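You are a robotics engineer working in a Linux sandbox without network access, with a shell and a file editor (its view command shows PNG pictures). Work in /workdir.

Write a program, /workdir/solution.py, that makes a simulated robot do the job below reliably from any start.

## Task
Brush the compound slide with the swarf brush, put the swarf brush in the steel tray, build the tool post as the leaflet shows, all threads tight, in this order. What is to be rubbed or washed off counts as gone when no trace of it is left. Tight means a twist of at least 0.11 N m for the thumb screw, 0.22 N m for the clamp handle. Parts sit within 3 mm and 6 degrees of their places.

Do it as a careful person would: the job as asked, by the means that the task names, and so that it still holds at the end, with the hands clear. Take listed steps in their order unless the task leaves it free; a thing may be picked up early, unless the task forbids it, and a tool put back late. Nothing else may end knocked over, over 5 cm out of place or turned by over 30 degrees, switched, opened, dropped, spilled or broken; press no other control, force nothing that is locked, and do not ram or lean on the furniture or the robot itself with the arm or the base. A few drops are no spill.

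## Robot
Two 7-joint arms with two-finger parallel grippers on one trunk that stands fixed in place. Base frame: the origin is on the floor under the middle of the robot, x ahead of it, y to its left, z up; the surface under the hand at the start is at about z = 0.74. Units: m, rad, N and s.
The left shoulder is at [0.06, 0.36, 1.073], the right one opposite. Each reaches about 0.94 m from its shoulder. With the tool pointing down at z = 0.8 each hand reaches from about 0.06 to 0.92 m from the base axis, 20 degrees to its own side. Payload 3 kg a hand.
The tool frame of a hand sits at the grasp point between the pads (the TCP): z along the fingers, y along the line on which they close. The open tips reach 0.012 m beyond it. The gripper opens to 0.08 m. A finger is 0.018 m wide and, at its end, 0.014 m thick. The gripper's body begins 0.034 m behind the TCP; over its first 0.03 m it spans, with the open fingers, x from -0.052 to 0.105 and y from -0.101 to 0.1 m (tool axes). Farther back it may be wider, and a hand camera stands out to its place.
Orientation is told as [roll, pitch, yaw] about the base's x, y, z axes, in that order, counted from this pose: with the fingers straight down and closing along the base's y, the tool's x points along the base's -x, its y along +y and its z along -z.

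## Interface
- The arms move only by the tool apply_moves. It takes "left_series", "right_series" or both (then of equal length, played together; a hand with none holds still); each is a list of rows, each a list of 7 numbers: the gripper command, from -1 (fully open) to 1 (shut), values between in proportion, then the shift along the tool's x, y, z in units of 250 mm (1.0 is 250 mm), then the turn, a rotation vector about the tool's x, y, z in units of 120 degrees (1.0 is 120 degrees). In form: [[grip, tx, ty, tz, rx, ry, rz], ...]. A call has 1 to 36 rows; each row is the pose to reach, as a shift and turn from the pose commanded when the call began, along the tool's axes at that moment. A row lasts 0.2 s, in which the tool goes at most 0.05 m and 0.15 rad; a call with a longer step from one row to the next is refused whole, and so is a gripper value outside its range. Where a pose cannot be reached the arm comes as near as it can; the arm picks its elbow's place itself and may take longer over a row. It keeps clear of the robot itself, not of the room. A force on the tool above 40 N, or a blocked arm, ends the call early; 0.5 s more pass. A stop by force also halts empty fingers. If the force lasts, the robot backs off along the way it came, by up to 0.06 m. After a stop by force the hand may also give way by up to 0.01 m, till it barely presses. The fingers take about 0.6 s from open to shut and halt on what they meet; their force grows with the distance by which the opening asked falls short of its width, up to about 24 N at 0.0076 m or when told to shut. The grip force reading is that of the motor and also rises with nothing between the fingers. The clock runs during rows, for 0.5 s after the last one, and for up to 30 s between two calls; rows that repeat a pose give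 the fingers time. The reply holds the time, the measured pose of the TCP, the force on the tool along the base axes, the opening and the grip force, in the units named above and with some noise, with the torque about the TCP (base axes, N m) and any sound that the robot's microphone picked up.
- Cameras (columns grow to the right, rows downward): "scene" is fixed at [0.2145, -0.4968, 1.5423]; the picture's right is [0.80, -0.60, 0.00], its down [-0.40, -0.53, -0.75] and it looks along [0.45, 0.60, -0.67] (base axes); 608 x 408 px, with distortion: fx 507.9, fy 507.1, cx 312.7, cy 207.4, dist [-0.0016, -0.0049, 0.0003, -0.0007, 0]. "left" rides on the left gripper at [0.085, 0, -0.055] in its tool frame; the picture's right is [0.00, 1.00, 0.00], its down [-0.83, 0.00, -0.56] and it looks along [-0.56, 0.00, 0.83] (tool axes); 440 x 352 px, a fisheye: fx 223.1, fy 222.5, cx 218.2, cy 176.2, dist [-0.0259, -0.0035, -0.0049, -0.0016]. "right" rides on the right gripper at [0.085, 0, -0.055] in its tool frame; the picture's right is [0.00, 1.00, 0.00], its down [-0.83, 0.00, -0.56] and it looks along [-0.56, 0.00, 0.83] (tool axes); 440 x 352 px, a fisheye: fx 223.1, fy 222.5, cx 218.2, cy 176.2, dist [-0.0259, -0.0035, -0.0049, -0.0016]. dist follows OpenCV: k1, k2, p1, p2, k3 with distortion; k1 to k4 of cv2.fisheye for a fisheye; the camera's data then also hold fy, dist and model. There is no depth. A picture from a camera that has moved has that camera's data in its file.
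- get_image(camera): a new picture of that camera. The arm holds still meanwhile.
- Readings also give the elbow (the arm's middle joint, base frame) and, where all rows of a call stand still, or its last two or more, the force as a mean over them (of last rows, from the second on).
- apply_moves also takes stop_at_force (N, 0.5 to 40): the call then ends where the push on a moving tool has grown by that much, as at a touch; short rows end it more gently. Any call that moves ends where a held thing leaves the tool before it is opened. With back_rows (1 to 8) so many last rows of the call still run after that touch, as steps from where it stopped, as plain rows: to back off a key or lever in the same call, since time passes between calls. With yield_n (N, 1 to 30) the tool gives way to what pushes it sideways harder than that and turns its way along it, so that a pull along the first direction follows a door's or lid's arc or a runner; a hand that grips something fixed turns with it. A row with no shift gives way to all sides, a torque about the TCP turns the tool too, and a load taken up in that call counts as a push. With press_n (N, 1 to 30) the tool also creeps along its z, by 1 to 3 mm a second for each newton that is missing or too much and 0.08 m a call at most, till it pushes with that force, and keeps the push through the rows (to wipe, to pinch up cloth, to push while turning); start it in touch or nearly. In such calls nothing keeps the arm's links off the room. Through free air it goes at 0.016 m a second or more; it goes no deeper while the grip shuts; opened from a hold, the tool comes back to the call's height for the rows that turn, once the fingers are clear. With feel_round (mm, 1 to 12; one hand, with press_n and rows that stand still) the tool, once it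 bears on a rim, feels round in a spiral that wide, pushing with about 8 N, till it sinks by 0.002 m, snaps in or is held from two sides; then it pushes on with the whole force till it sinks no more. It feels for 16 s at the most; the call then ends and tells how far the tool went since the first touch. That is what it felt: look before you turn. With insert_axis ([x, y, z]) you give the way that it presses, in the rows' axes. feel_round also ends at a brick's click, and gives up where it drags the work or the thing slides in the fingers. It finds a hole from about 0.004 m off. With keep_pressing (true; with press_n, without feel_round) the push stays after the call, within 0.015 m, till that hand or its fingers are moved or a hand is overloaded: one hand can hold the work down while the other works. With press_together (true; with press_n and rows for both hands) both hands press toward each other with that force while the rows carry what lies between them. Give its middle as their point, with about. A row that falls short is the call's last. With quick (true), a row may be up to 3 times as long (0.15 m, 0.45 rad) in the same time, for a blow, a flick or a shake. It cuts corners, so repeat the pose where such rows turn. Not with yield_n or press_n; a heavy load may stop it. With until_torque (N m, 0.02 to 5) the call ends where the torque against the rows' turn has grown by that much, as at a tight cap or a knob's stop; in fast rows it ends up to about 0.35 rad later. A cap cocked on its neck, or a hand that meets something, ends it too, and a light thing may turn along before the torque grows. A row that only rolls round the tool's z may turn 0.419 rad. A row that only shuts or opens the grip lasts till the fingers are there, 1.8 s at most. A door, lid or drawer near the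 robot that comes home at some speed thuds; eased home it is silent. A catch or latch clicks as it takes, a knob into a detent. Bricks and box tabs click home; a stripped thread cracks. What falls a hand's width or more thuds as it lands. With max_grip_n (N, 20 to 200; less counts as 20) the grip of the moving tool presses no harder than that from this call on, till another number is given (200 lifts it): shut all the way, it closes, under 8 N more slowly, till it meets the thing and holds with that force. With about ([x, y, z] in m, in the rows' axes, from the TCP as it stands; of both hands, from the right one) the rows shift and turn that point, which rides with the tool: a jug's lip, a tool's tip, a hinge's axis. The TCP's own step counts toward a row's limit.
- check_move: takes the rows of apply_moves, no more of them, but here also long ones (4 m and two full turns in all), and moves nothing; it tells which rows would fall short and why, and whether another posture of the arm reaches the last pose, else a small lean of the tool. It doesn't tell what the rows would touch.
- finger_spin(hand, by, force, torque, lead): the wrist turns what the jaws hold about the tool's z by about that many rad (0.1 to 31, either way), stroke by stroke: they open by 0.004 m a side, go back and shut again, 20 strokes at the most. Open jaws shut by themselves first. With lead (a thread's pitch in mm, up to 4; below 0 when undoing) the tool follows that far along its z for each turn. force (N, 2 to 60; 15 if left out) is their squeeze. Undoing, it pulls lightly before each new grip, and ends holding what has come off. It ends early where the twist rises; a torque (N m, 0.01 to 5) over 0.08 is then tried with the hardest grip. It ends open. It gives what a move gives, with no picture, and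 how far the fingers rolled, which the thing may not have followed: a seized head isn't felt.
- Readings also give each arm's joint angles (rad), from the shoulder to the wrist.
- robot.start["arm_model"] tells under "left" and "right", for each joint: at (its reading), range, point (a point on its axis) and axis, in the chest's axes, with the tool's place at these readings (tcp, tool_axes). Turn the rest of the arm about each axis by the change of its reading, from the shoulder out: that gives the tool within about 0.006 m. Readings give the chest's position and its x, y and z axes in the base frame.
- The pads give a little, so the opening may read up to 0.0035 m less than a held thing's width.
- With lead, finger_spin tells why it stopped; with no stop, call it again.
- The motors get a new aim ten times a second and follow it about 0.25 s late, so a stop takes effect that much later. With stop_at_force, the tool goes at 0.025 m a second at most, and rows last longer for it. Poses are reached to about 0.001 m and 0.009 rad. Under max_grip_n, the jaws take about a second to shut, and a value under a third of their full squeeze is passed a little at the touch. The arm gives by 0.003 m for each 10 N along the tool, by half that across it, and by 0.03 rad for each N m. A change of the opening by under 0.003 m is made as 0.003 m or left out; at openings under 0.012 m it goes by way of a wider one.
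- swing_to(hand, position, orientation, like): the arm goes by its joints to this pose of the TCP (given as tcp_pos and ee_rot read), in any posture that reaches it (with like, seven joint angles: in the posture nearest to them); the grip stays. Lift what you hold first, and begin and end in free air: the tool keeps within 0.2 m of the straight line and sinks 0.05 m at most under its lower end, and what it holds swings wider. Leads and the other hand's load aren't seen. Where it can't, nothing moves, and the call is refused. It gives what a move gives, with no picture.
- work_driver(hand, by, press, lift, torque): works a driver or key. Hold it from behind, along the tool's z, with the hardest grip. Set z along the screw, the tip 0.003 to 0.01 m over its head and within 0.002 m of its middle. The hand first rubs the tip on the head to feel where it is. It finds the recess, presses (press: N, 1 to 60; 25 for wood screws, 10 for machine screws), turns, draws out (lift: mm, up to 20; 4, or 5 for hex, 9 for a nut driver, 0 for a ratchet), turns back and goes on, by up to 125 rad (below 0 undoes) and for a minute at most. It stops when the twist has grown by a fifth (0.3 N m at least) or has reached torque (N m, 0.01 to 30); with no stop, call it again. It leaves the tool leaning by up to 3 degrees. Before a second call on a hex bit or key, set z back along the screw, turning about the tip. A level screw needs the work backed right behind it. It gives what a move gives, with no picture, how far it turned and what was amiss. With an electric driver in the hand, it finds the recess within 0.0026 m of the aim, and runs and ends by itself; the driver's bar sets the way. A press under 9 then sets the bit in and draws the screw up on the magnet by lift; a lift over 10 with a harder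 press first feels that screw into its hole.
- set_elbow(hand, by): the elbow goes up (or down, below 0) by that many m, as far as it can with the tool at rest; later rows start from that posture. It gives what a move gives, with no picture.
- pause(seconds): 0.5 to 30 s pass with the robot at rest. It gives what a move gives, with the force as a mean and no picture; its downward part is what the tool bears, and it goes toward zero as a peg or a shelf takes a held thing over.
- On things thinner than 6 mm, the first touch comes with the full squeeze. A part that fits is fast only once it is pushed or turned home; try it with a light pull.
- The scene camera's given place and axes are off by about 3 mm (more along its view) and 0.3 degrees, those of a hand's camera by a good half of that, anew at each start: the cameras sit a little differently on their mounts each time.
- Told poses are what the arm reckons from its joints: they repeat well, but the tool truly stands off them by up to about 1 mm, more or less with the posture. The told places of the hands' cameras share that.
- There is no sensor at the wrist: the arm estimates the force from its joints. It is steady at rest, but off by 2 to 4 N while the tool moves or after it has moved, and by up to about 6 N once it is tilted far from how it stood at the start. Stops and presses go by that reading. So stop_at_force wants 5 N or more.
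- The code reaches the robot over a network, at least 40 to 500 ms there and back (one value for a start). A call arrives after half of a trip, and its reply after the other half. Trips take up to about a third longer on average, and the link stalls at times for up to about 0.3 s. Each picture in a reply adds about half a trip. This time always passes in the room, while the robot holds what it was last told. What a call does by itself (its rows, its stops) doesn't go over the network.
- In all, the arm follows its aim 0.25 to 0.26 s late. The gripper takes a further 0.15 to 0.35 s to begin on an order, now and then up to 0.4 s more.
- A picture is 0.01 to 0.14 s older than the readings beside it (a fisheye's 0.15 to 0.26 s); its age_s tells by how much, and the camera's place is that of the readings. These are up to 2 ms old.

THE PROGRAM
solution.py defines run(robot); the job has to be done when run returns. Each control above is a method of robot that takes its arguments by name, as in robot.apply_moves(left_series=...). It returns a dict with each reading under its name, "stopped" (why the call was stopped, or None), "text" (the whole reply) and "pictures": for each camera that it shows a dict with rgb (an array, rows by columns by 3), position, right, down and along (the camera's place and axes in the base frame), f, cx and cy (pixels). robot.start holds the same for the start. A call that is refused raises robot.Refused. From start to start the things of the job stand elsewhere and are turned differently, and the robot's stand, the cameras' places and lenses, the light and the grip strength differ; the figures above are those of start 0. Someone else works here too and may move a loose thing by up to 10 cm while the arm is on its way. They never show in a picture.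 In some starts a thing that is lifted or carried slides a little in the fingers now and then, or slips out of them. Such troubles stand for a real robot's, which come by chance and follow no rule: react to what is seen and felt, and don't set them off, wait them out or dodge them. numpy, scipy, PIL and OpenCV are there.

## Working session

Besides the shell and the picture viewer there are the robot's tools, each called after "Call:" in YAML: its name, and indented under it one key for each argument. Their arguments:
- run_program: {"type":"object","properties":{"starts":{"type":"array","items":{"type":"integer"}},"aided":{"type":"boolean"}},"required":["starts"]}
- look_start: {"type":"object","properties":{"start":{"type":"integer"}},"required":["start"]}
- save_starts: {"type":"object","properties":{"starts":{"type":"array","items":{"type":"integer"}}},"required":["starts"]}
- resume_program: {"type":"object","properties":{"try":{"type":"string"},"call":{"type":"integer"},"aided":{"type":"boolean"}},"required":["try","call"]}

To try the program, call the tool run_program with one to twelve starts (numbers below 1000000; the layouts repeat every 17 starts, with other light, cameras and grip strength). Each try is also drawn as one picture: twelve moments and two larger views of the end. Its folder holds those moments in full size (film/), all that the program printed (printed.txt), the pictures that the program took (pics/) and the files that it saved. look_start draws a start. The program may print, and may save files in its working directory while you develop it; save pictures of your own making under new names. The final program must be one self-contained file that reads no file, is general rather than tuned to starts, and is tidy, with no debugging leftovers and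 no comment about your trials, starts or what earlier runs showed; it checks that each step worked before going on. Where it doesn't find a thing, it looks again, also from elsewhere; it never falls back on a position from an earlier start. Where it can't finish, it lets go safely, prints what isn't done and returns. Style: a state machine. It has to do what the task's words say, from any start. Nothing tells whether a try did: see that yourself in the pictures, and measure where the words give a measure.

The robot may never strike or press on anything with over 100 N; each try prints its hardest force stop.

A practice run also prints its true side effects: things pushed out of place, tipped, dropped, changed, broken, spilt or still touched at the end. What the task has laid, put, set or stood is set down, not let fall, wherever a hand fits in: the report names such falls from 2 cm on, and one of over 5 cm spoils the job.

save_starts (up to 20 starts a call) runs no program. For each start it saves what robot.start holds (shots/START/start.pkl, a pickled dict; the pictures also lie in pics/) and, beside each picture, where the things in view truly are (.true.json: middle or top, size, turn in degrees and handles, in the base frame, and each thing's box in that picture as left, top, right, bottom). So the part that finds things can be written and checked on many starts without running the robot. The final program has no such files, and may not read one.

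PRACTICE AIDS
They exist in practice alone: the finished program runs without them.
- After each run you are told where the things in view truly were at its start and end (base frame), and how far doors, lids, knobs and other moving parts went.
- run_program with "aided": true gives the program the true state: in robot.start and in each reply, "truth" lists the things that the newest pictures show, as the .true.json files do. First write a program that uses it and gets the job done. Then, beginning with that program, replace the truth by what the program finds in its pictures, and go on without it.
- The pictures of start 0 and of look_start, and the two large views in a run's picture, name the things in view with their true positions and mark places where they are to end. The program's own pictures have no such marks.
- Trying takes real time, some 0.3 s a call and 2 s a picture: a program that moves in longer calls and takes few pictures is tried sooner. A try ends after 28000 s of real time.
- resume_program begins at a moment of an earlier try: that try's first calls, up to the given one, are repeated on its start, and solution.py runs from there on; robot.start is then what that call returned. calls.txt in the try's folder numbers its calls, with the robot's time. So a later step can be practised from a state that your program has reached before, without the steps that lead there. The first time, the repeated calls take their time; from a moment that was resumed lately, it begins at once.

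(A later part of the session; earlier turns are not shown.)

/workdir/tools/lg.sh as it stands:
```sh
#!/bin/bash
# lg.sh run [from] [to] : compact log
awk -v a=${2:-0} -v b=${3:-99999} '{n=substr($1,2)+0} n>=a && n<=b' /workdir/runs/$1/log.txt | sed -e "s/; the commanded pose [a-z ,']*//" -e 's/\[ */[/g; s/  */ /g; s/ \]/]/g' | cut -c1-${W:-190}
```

```bash
cd /workdir; W=150 tools/lg.sh 027_start0 0 5000 | grep -v '\] truth' | grep -v 'confirm' | grep -v calibration | grep -v 'grip thumb' | grep -v ' reached \[' | cut -d' ' -f1,3- | awk '/ stroke thumb/{printf "%s ",$7; next} / pick /{print $1,$2,$3,$4,$5,$6,$7; next} {print}' | sed -n 1,210p
```

```text
[0 ==== ORIENT real 0s
[0 board [744.77 112.2 755.] -0.12 48.7834 0.58
[0 ==== SURVEY index pin real 1s
[31 found 15 missing []
[31 ==== SECURE index pin real 93s
[31 pick thumb screw right cost 1.14
[38 pick thumb screw right cost 1.01
[44 drop goal 0.44 [659.97 135.76 791.04] tilt 29.97 run 0 lift 0
[46 hold thumb screw kept 0.21 slid 0.34 [0.67 0.93 -0.77] opening 16.8
[48 sank stopped in row 26 [-0.24 0.31 0.34] [-0.3 0.3 -0.3] 16.8
[49 hold thumb screw kept 0.19 slid 0.59 [0.17 0.93 3.18] SLID opening 16.8
[51 ==== BRUSH index pin real 146s
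[51 pick swarf brush left cost 0.63
[60 pick swarf brush left cost 0.53
[65 grip swarf brush 17.3 for 17.8 [-0.6 0.5 0.]
[66 drop goal 0.46 [691.07 93.03 822.17] tilt 25.01 run 0 lift 0
[68 hold swarf brush kept 0.38 slid 0.42 [0.78 -0.75 0.27] opening 17.3
[70 hold swarf brush kept 0.27 slid 0.34 [0.85 -1.54 0.02] opening 17.3
[70 drop goal 0.37 [690.73 50.59 822.16] tilt 24.95 run 0 lift 0
[77 hold swarf brush kept 0.36 slid 0.4 [0.72 -1.53 0.1] opening 17.3
[77 swarf left [-0. 0.17 0.03 0.22] [2193, 2244, 2236, 2288]
[77 drop goal 0.37 [690.73 50.51 822.15] tilt 24.99 run 0 lift 0
[84 hold swarf brush kept 0.35 slid 0.35 [0.94 -0.95 -0.01] opening 17.3
[84 swarf left [0. 0.17 0.03 0.22] [2193, 2244, 2236, 2288]
[84 ==== STOW index pin real 265s
[84 drop goal 0.15 [744.79 435.64 766.] tilt 5.02 run 0 lift 0
[86 hold swarf brush kept 0.3 slid 0.33 [0.75 -1.29 0.87] opening 17.3
[88 sank stopped in row 17 [-0.24 0.32 0.36] [0.4 -0.7 0.1] 17.3
[92 ==== FIT index pin real 286s
[92 pick index pin left cost 3.64
[99 pick index pin left cost 3.65
[104 grip index pin 6.9 for 8.0 [-0.4 0.3 0.6]
[105 drop goal 1.92 [789.3 115.01 778.98] tilt 0.02 run 0 lift 0
[107 hold index pin kept 0.21 slid 0.38 [-0.5 -0.81 -0.6] opening 6.9
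[109 sank stopped in row 27 [0.43 -0.05 0.1] [0.2 0.1 -0.4] 6.9
[110 hold index pin kept -0.0 slid -0.0 [0. -0. -0.] SLID opening 6.9
[114 seat index pin 0.0 0.0 [0. 0. 0. 0. 0. 0.]
[114 SETBACK the index pin does not sit in its place
[114 ==== RECOVER index pin real 331s
[116 ==== SURVEY index pin real 334s
[146 seat index pin 0.76 -0.03 [-0.1 0.14 -1.2 -0.09 -0.09 -0.]
[146 found 15 missing []
[146 ==== FIT centre sleeve real 382s
[146 pick centre sleeve right cost 1.39
[153 pick centre sleeve right cost 1.35
[158 grip centre sleeve 19.1 for 20.0 [0.6 -0.1 -0.5]
[159 drop goal 0.92 [770.4 134.46 801.47] tilt 30.02 run 0 lift 0
[161 hold centre sleeve kept 0.44 slid 0.5 [0.32 0.48 0.71] opening 19.1
[164 sank stopped in row 17 [0.11 -0.37 -0.01] [0.3 0.1 0.] 19.1
[165 hold centre sleeve kept 0.28 slid 0.46 [-0.23 -0.47 1.42] opening 19.1
[169 seat centre sleeve 0.66 0.16 [-0.12 0. 0.08 -0.19 -0.27 -0.]
[169 ==== FIT tool turret real 451s
[169 pick tool turret left cost 0.17
[178 pick tool turret left cost 0.12
[183 grip tool turret 57.7 for 58.0 [-1.3 0.1 0.2]
[184 drop goal 0.02 [769.99 134.96 801.97] tilt 5.01 run 0 lift 0
[186 hold tool turret kept 0.53 slid 0.54 [-0.23 0.52 -0.48] opening 57.7
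[189 sank stopped in row 34 [0.52 -0.23 -0.28] [1. -0.3 -4.3] 57.7
[190 hold tool turret kept 0.58 slid 0.61 [-0.08 0.19 -0.53] opening 57.7
[194 seat tool turret 0.73 0.68 [0.36 -0.26 0.27 0.12 -0.05 -0.27]
[194 ==== FIT red tool real 517s
[194 pick red tool right cost 0.7
[202 pick red tool right cost 0.63
[207 grip red tool 11.7 for 12.0 [0.5 0.6 2.]
[208 drop goal 0.46 [769.6 112.1 797.95] tilt 12.01 run 0 lift 0
[210 hold red tool kept 0.23 slid 0.21 [-0.22 -0.05 -2.22] opening 11.7
[213 slid in None [0.49 -0.12 0.08] [-0.9 1.1 -0.8]
[214 sank stopped in row 11 [0.69 0.28 -0.42] [0.1 0.9 0.8] 11.7
[218 seat red tool 0.68 0.62 [-0.79 0.23 0.02 -0. 0.02 0.01]
[218 ==== FIT blue tool real 572s
[218 pick blue tool left cost 0.37
[226 pick blue tool left cost 0.38
[231 grip blue tool 11.7 for 12.0 [-0.4 0.1 -0.3]
[232 drop goal 0.32 [769.96 157.19 797.97] tilt 0.03 run 0 lift 0
[234 hold blue tool kept 0.64 slid 0.69 [-0.01 0.01 -0.6] opening 11.7
[237 slid in None [-0.04 -0.11 0.3] [0.5 1. -1.4]
[238 sank stopped in row 12 [0.76 0.29 -0.2] [0. 0.8 0.1] 11.7
[242 seat blue tool 0.74 0.8 [0.51 0.12 -0.07 -0. -0.01 0.16]
[242 ==== FIT thumb screw real 625s
[242 pick thumb screw left cost 7.61
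[249 pick thumb screw left cost 6.12
[255 drop goal 1.99 [747.43 156.97 844.67] tilt 59.97 run 0 lift 0
[257 hold thumb screw kept 0.36 slid 0.38 [-0.03 0.3 -2.31] opening 16.6
[259 sank stopped in row 27 [-0.45 0.39 -0.27] [-1.3 -0.4 0.1] 16.6
[260 hold thumb screw kept 0.41 slid 0.44 [0.49 -0.1 -1.42] opening 16.6
[264 seat thumb screw 0.71 0.04 [-0.01 -0.03 -0.47 -0.09 0.1 -0.]
[264 ==== SCREW_DOWN thumb screw real 678s
[264 plan stroke left 2.0 tilt 0.03 run 75 opening 31.1 [-0. 0. 3.] 180.0
-0.01 -0.03 -0.01 -0.02 0.0 -0.01 -0.03 -0.01 -0.05 -0.06 -0.01 -0.02 -0.02 -0.01 -0.03 -0.02 -0.02 -0.05 -0.05 0.09 0.06 0.11 0.07 -0.02 0.17 0.05 0.04 -0.13 0.07 [387 seat thumb screw 0.73 0.43 [0.03 0. 0.62 0.19 0.01 0.]
[387 ==== FIT thumb screw real 1113s
[387 pick thumb screw right cost 12.19
[395 pick thumb screw right cost 12.13
[401 drop stop 6.84 [712.58 -112.72 764.64] tilt 4.97 run 0 lift 0
[403 hold thumb screw kept 0.51 slid 0.52 [-0.19 0.41 -1.51] opening 41.4
[405 sank stopped in row 18 [0.1 0.4 -0.04] [0.4 0.4 1.2] 41.4
[407 pick thumb screw right cost 4.1
[414 pick thumb screw right cost 4.01
[420 drop goal 2.13 [791.14 110.76 844.64] tilt 60.02 run 0 lift 0
[423 hold thumb screw kept 0.21 slid 0.3 [0.13 -0.69 2.97] opening 16.6
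[425 sank stopped in row 28 [-0.26 -0.15 -0.1] [-0.6 1.3 0.2] 16.6
[426 hold thumb screw kept 0.17 slid 0.19 [0.83 0.18 1.93] opening 16.6
[430 seat thumb screw 0.58 0.09 [-0.2 0.08 -0.52 0.14 0.32 -0.]
[430 ==== SCREW_DOWN thumb screw real 1222s
[430 plan stroke left 4.01 tilt 5.01 run 75 opening 31.1 [-0.26 0. 2.99] 180.0
-0.01 -0.03 -0.01 0.0 -0.01 -0.05 -0.03 -0.03 -0.01 0.02 -0.01 -0.02 -0.01 -0.03 -0.01 -0.03 -0.02 0.01 -0.03 0.13 0.08 0.04 0.03 0.02 0.03 0.03 0.01 0.02 -0.01 [554 seat thumb screw 0.73 -0.08 [-0. -0.02 0.27 0.19 0. -0.]
[554 ==== FIT thumb screw real 1881s
[554 pick thumb screw right cost 19.34
[563 pick thumb screw right cost 19.42
[569 drop stop 6.9 [712.58 -112.72 764.64] tilt 11.98 run 0 lift 0
[571 hold thumb screw kept -0.15 slid -0.1 [0.14 0.72 0.13] opening 40.7
[573 sank stopped in row 17 [-0.29 0.89 -0.75] [-0.2 1.2 -0.9] 19.1
[575 pick thumb screw right cost 3.48
[582 SETBACK the thumb screw is no longer where it was
[582 ==== RECOVER thumb screw real 1948s
[584 ==== SURVEY thumb screw real 1950s
[614 found 15 missing []
[614 ==== FIT thumb screw real 1999s
[614 pick thumb screw left cost 0.18
[621 pick thumb screw left cost 0.19
[627 drop goal 0.08 [796.44 154.98 844.65] tilt 12.02 run 0 lift 0
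[629 hold thumb screw kept 0.31 slid 0.37 [0.1 0.1 -1.51] opening 17.0
[631 sank stopped in row 26 [-0.25 0.45 0.66] [1.9 0.7 0.9] 17.0
[632 hold thumb screw kept 0.3 slid 0.34 [0.18 0.09 2.77] opening 17.0
[636 seat thumb screw 0.66 0.49 [0.04 0.03 0. 0.02 0.03 0.]
[636 ==== SCREW_DOWN thumb screw real 2058s
[636 plan stroke left 1.78 tilt 0.02 run 90 opening 31.1 [0. 0. 0.] 180.0
-0.04 -0.05 -0.07 -0.01 0.03 -0.01 -0.09 -0.01 0.0 0.0 -0.06 -0.05 -0.04 -0.05 -0.05 -0.04 0.18 -0.04 0.03 -0.06 0.04 0.03 0.06 0.05 0.05 [743 seat thumb screw 0.75 0.33 [0.04 0.2 0.12 -0.01 -0.14 -0.]
[743 ==== FIT thumb screw real 2517s
[743 pick thumb screw right cost 5.48
[752 pick thumb screw right cost 5.41
[758 drop goal 2.03 [746.09 116. 844.63] tilt 60.01 run 0 lift 0
[760 hold thumb screw kept 0.25 slid 0.3 [0.29 0.39 -1.24] opening 16.6
[762 sank stopped in row 15 [0.18 -0.26 13.79] [0.4 2. -0.5] 16.6
[764 peck [-0.24 0.43 0.] [-0.3 1.5 3.] True
[766 peck [-0.3 0.05 -1.99] [-0.1 1.4 -1.7] True
[767 sank stopped in row 13 [-0.2 -0.45 -0.4] [-0.9 -0.8 -1.] 16.8
[768 hold thumb screw kept 0.35 slid 0.35 [-0.06 0.2 -0.98] opening 16.8
[772 seat thumb screw 0.64 0.13 [-0.24 0.02 0.48 -0.09 0.2 -0.]
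[772 ==== SCREW_DOWN thumb screw real 2600s
[772 plan stroke right 2.5 tilt 20.02 run 75 opening 27.2 [-1.03 0. 2.82] 180.0
-0.01 -0.02 0.0 0.05 0.04 -0.02 0.03 -0.02 -0.03 -0.11 0.04 -0.01 0.05 0.01 0.04 -0.1 -0.04 0.02 0.0 0.03 0.1 0.12 0.23 [871 seat thumb screw 0.58 0.08 [-0. -0.04 0.88 0.11 0.04 0.]
[871 ==== SQUARE thrust washer real 3073s
[871 plan stroke left 2.38 tilt 0.02 run 0 opening 67.2 [-0. 0. 22.5] 180.0
[877 grip tool turret 58.0 for 58.0 [5. -0.9 0.5]
[882 skew -6.9 -> 0.73
[882 ==== FIT thrust washer real 3097s
[882 pick thrust washer left cost 3.01
[889 pick thrust washer left cost 3.06
[894 grip thrust washer 25.1 for 26.0 [-0.4 -0.7 0.7]
[895 drop goal 0.98 [769.62 134.5 827.97] tilt 5.01 run 0 lift 0
[897 hold thrust washer kept 0.41 slid 0.4 [-0.18 0.13 -1.66] opening 25.1
[899 sank stopped in row 35 [-0.09 -0.2 -1.75] [-1.1 0.5 1.7] 25.1
[900 hold thrust washer kept 0.43 slid 0.46 [0.22 0.01 -1.86] opening 25.1
[904 seat thrust washer 0.82 0.67 [-0.1 -0.41 -0.71 0.07 -0.24 -0.]
[904 ==== FIT spacing collar real 3149s
[904 pick spacing collar left cost 2.71
[911 pick spacing collar left cost 2.7
[916 grip spacing collar 23.0 for 24.0 [-1.1 -0.2 0.8]
[917 drop goal 1.23 [769.61 134.84 833.97] tilt 20.01 run 0 lift 0
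[919 hold spacing collar kept 0.48 slid 0.48 [0.2 -0.34 0.93] opening 23.0
[921 sank stopped in row 14 [-0.25 0.19 23.36] [-0.3 -0.1 0.1] 23.0
[923 peck [0.85 0.18 -2.1] [4.7 1.3 1.3] True
[924 sank stopped in row 21 [0.85 0.08 -0.14] [1.4 0. 1.5] 23.0
[925 hold spacing collar kept 0.26 slid 0.5 [-0.54 -0.68 0.56] opening 23.0
[929 seat spacing collar 0.73 0.23 [-0.04 -0.01 -0.37 -0.04 -0.01 0.]
[929 ==== FIT clamp handle real 3215s
[929 pick clamp handle right cost 3.33
[937 pick clamp handle right cost 3.28
[942 grip clamp handle 26.7 for 27.0 [0.9 1.2 0.9]
[943 drop goal 3.05 [769.5 134.65 862.96] tilt 30.05 run 60 lift 0
[945 hold clamp handle kept 0.19 slid 0.22 [-0.41 -0.08 -0.54] opening 26.7
[947 sank stopped in row 14 [0.17 0.47 3.59] [2.9 3.3 -1.6] 26.5
[949 peck [0.02 0.74 0.2] [2.4 3.8 -3.7] False
[951 peck [0.32 -0.9 2.1] [-1.6 1.6 3.2] True
[953 peck [-1.16 0.53 0.8] [0. 3.2 -0.1] False
[955 peck [1.15 -0.53 1.2] [0.6 -1.2 4.2] True
[957 peck [-1.41 -0.54 1.7] [-4.3 -1.8 -1.] False
[959 peck [1.31 0.5 4.6] [-1.1 -0.5 -0.9] False
[961 peck [0.58 1.11 2.4] [-0.6 2.8 -0.8] False
[963 peck [-1.24 -3.48 3.4] [-3.2 -0.4 -2.6] False
[965 peck [0.3 1.3 2.4] [0. 1.9 -0.4] False
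[967 peck [2.01 -0.05 2.5] [0.9 1.8 -2.3] False
[969 peck [-1.36 -0.82 5.2] [-0.2 0.3 -1.4] False
[970 SETBACK the right arm was held up: it fell short
[970 ==== RECOVER clamp handle real 3363s
[972 drop goal 0.49 [765.82 -160. 774.04] tilt 29.94 run 0 lift 0
[974 hold clamp handle kept 0.05 slid 0.2 [0.83 1.2 -3.59] SLID opening 25.3
[976 sank stopped in row 15 [-0.2 0.64 5.12] [-0.3 0.1 -0.1] 25.3
[978 peck [-0.03 -0.11 -2.3] [-0.4 4.2 0.7] True
[979 sank stopped in row 7 ( [-0.02 -0.01 2.82] [0. 2. 0.9] 25.3
[980 hold clamp handle kept 0.05 slid 0.2 [1.08 2.03 -3.77] opening 25.3
[982 ==== SURVEY clamp handle real 3414s
[1012 found 15 missing []
[1012 ==== FIT clamp handle real 3452s
[1012 pick clamp handle right cost 3.43
[1021 pick clamp handle right cost 3.43
[1026 grip clamp handle 26.0 for 27.0 [0.2 0.4 0.7]
[1027 drop goal 3.12 [769.86 134.71 862.96] tilt 30.05 run 60 lift 0
[1029 hold clamp handle kept 0.11 slid 0.17 [0.28 -1.49 0.36] opening 26.0
[1031 sank stopped in row 14 [0.23 0.02 3.47] [-0.2 1. -1.3] 25.8
[1032 hold clamp handle kept 0.17 slid 0.21 [0.63 -2.09 0.95] opening 25.8
[1037 seat clamp handle 0.36 0.16 [0.05 0.25 2.49 -0.27 -0.24 1.41]
[1037 ==== CLAMP clamp handle real 3517s
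[1037 plan stroke left 2.97 tilt 0.05 run 180 opening 40.1 [-0. 0. 13.25] 0.0
[1043 grip clamp handle 27.1 for 27.0 [-0.3 -0.1 1.]
[1046 stroke clamp handle 180 twist -0.07 torque 0.05 force [8.8 -1.3 0.]
[1050 seat clamp handle 0.6 0.54 [0.04 -0.09 1.55 -0.64 0.27 -0.97]
[1050 lever lag -177.38 turned 0.67 skew 0.19
[1050 plan stroke left 0.96 tilt 5.02 run 180 opening 40.1 [0. 0. 4.25] 0.0
[1056 grip clamp handle 27.8 for 27.0 [0.7 2.1 1.]
```

```bash
cd /workdir && W=170 tools/lg.sh 027_start0 940 1100 | grep -v ' peck' | cut -d' ' -f1,3- | grep -A1 -E 'hold|seat|grip|sank|stroke|lag|SETB' | grep -v '^--' | head -48; echo; W=170 tools/lg.sh 027_start5 880 1130 | cut -d' ' -f1,3- | grep -E 'handle|sank|stroke|lag|SETB|skew|peck' | grep -v thumb | head -60
```

```text
[942 grip clamp handle 26.7 for 27.0 [0.9 1.2 0.9]
[943 drop goal 3.05 [769.5 134.65 862.96] tilt 30.05 run 60 lift 0
[945 hold clamp handle kept 0.19 slid 0.22 [-0.41 -0.08 -0.54] opening 26.7
[945 truth clamp handle err [-0.8 0.5 0.3] tilt 0/0 yaw 60/60.0 z 0.892 
[947 sank stopped in row 14 [0.17 0.47 3.59] [2.9 3.3 -1.6] 26.5
[970 SETBACK the right arm was held up: it fell short
[970 ==== RECOVER clamp handle real 3363s
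[974 hold clamp handle kept 0.05 slid 0.2 [0.83 1.2 -3.59] SLID opening 25.3
[974 truth clamp handle err [-2. -3.3 5.7] tilt 4/4 yaw 30/34.0 z 0.798 
[976 sank stopped in row 15 [-0.2 0.64 5.12] [-0.3 0.1 -0.1] 25.3
[979 sank stopped in row 7 ( [-0.02 -0.01 2.82] [0. 2. 0.9] 25.3
[980 hold clamp handle kept 0.05 slid 0.2 [1.08 2.03 -3.77] opening 25.3
[980 truth clamp handle err [-2.1 -3.1 6.] tilt 4/7 yaw 30/34.0 z 0.779 
[1026 grip clamp handle 26.0 for 27.0 [0.2 0.4 0.7]
[1027 drop goal 3.12 [769.86 134.71 862.96] tilt 30.05 run 60 lift 0
[1029 hold clamp handle kept 0.11 slid 0.17 [0.28 -1.49 0.36] opening 26.0
[1029 truth clamp handle err [-0.7 -0.3 -0.3] tilt 0/0 yaw 60/60.0 z 0.894 
[1031 sank stopped in row 14 [0.23 0.02 3.47] [-0.2 1. -1.3] 25.8
[1032 hold clamp handle kept 0.17 slid 0.21 [0.63 -2.09 0.95] opening 25.8
[1032 truth clamp handle err [-1.3 -0.7 0.5] tilt 0/0 yaw 60/60.0 z 0.875 
[1037 seat clamp handle 0.36 0.16 [0.05 0.25 2.49 -0.27 -0.24 1.41]
[1037 truth clamp handle err [-66.9 2.1 -1.] tilt 0/0 yaw 176/0.0 z 0.875 
[1037 plan stroke left 2.97 tilt 0.05 run 180 opening 40.1 [-0. 0. 13.25] 0.0
[1042 reached [0.17 -0.57 -0.15]
[1043 grip clamp handle 27.1 for 27.0 [-0.3 -0.1 1.]
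[1046 stroke clamp handle 180 twist -0.07 torque 0.05 force [8.8 -1.3 0.]
[1050 confirm tool turret 0.73 0.01 [0.68 -0.33 -0. 0. 0. -0.54]
[1050 seat clamp handle 0.6 0.54 [0.04 -0.09 1.55 -0.64 0.27 -0.97]
[1050 truth clamp handle err [-0.9 -0.6 -1.7] tilt 1/0 yaw 179/179.0 z 0.874 
[1050 lever lag -177.38 turned 0.67 skew 0.19
[1050 plan stroke left 0.96 tilt 5.02 run 180 opening 40.1 [0. 0. 4.25] 0.0
[1055 reached [0.16 0.31 -0.38]
[1056 grip clamp handle 27.8 for 27.0 [0.7 2.1 1.]
[1057 SETBACK the clamp handle is not between the fingers as meant
[1057 ==== RECOVER clamp handle real 3576s
[1089 seat clamp handle 0.56 0.57 [0.66 0.43 2.88 -0.41 0.33 -1.51]
[1089 truth clamp handle err [-0.1 1. -0.3] tilt 0/0 yaw 179/179.0 z 0.874 

[880 peck [-0.47 -1.57 1.] [-0.4 -8.2 5.1] True
[882 peck [-0.07 0.36 1.1] [1.1 -2.1 4.3] True
[884 peck [1.46 -0.76 1.9] [1.4 -2.1 -1.] False
[886 peck [-1.51 -0.43 2.] [0.6 -2.5 -0.1] False
[888 peck [1.32 -1.54 2.] [1.4 -2.5 -0.5] False
[890 peck [1.44 2.07 2.8] [2.2 -2.2 -2.8] False
[892 peck [-1.39 -2.96 2.2] [1.5 -4.4 -0.8] False
[894 peck [0.26 1.54 3.] [1.3 -0.9 -1.1] False
[896 peck [1.79 -0.08 3.5] [3.1 -2.5 -0.1] False
[897 SETBACK the right arm was held up: it fell short
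[897 ==== RECOVER clamp handle real 3125s
[901 hold clamp handle kept 0.06 slid 0.26 [2.28 2.61 -3.4] SLID opening 25.2
[901 truth clamp handle err [-3.4 -0.2 4.3] tilt 3/2 yaw 30/27.0 z 0.798 
[903 hold clamp handle kept 0.09 slid 0.29 [2.21 2.91 -3.4] SLID opening 25.2
[903 truth clamp handle err [-3.6 1.3 4.2] tilt 0/5 yaw 15/12.0 z 0.8 
[905 sank stopped in row 17 [0.54 0.46 4.13] [0.2 -3.5 0.1] 25.2
[907 sank stopped in row 9 ( [-0.86 0.06 2.73] [0.4 -3.6 0.9] 25.2
[908 hold clamp handle kept 0.13 slid 0.27 [2.87 2.89 -2.54] opening 25.2
[908 truth clamp handle err [-2.3 1.8 8.1] tilt 3/9 yaw 15/11.0 z 0.779 
[910 ==== SURVEY clamp handle real 3176s
[940 confirm clamp handle 0.78 0.61 [0.86 0.18 0.94 -2.49 8.22 -4.03]
[940 truth clamp handle err [0.2 0.1 -0.3] tilt 9/9 yaw 11/11.0 z 0.779 
[940 ==== FIT clamp handle real 3215s
[940 pick clamp handle right cost 3.51 at pick 0.23 flaw 0.23 arrival 2.99 tilt 21.39 grasp [-3.75 0. 10.75] [0.5 0. -0.87] 27.0 40.1
[949 confirm clamp handle 0.69 0.64 [-0.02 -0.06 -0.03 -0.04 -0.08 -0.11]
[949 truth clamp handle err [0.2 -0. -0.2] tilt 9/9 yaw 11/11.0 z 0.779 
[949 pick clamp handle right cost 3.46 at pick 0.23 flaw 0.23 arrival 2.99 tilt 21.46 grasp [-3.75 0. 10.75] [0.5 0. -0.87] 27.0 40.1
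[954 grip clamp handle 26.9 for 27.0 [-0.7 -2.8 0.3]
[957 hold clamp handle kept 0.28 slid 0.26 [-0.32 0.21 1.5] opening 26.9
[957 truth clamp handle err [0.2 0.5 0.7] tilt 0/1 yaw 61/61.0 z 0.892 
[959 sank stopped in row 18 [0.84 -0.16 3.21] [1.3 -4.1 -1.8] 26.9
[960 hold clamp handle kept 0.26 slid 0.27 [-0.45 0.02 -0.31] opening 26.9
[960 truth clamp handle err [-0.9 -0.3 0.4] tilt 0/0 yaw 61/61.0 z 0.875 
[965 seat clamp handle 0.53 0.17 [-0.06 0.12 0.48 -0.18 0.08 -0.08]
[965 truth clamp handle err [-66.7 -1.3 -2.9] tilt 0/0 yaw -179/1.0 z 0.875 
[965 ==== CLAMP clamp handle real 3279s
[965 plan stroke left 2.95 tilt 0.07 run 180 opening 40.1 [0. 0. 4.25] 0.0
[971 grip clamp handle 27.6 for 27.0 [0.7 1.3 -0.2]
[972 SETBACK the clamp handle is not between the fingers as meant
[972 ==== RECOVER clamp handle real 3302s
[974 ==== SURVEY clamp handle real 3304s
[1004 seat clamp handle 0.64 0.44 [0.89 0.01 2.93 -0.15 0.17 0.04]
[1004 truth clamp handle err [-0.2 -0.7 -0.5] tilt 0/0 yaw 0/1.0 z 0.875 
[1004 confirm clamp handle 0.65 0.45 [0.3 0.03 2.95 -0.12 -0.01 0.08]
[1004 truth clamp handle err [0.1 -0.6 -0.4] tilt 0/0 yaw 1/1.0 z 0.875 
[1004 ==== FIT clamp handle real 3345s
[1004 pick clamp handle left cost 1.04 at pick 0.0 flaw 0.03 arrival 0.92 tilt 0.04 grasp [-0. 0. 6.25] [0. 0. -1.] 27.0 40.1
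[1013 confirm clamp handle 0.64 0.41 [0.14 0.14 -0.17 -0.95 -0.45 0.12]
[1013 truth clamp handle err [0.1 -0.3 -0.3] tilt 1/0 yaw 1/1.0 z 0.875 
[1013 pick clamp handle left cost 0.98 at pick 0.0 flaw 0.03 arrival 0.92 tilt 1.09 grasp [-0. 0. 6.25] [0. 0. -1.] 27.0 40.1
[1018 grip clamp handle 27.6 for 27.0 [-0.9 1.1 -1.4]
[1019 SETBACK the clamp handle is not between the fingers as meant
[1019 ==== RECOVER clamp handle real 3380s
[1021 ==== SURVEY clamp handle real 3382s
[1051 confirm clamp handle 0.59 0.55 [0.03 0.02 0.3 1.35 0.4 0.26]
[1051 truth clamp handle err [0.2 -0.3 -0.3] tilt 0/0 yaw 1/1.0 z 0.875 
[1051 ==== FIT clamp handle real 3422s
[1051 pick clamp handle left cost 1.07 at pick 0.01 flaw 0.03 arrival 0.94 tilt 4.92 grasp [0.78 0. 4.72] [-0.09 0. -1.] 27.0 40.1
[1060 confirm clamp handle 0.66 0.4 [0.27 0.49 -0.53 0.42 -0.43 0.02]
[1060 truth clamp handle err [0.4 0.1 -0.5] tilt 1/0 yaw 1/1.0 z 0.875 
```

View /workdir/runs/027_start0/film.png

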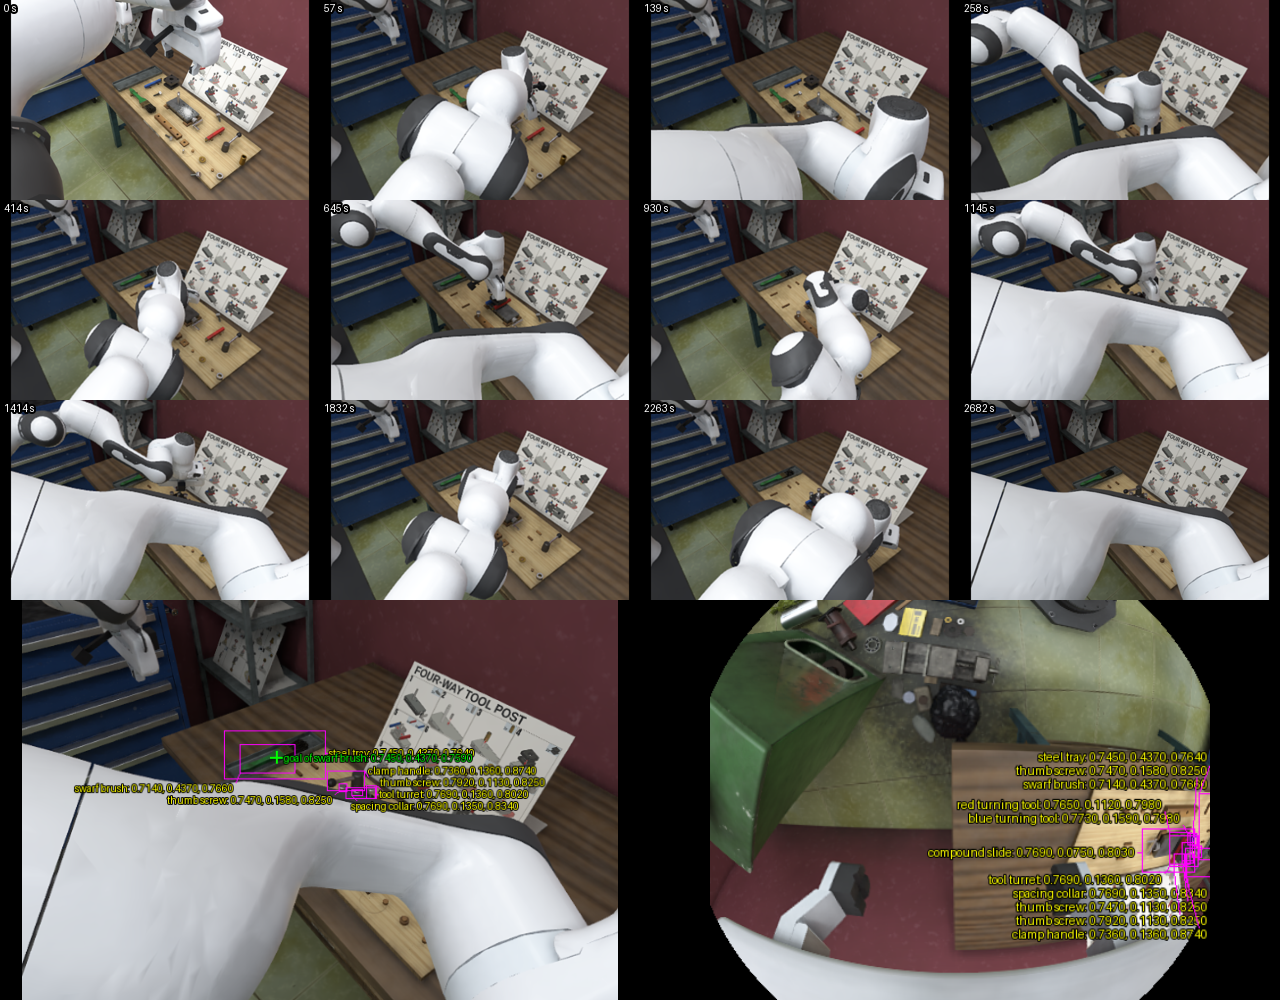

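```bash
cd /workdir; ls; wc -l src/*
```

```text
data
pics
runs
shots
solution.py
src
start0
tools
view
   236 src/a_geometry.py
   135 src/b_things.py
   150 src/c_camera.py
    91 src/d_fit.py
    32 src/e_hand.py
   286 src/f_find.py
   212 src/g_arm.py
   252 src/h_plan.py
   139 src/i_bench.py
   147 src/j_eyes.py
   282 src/k_work.py
   278 src/l_job.py
  2240 total
```

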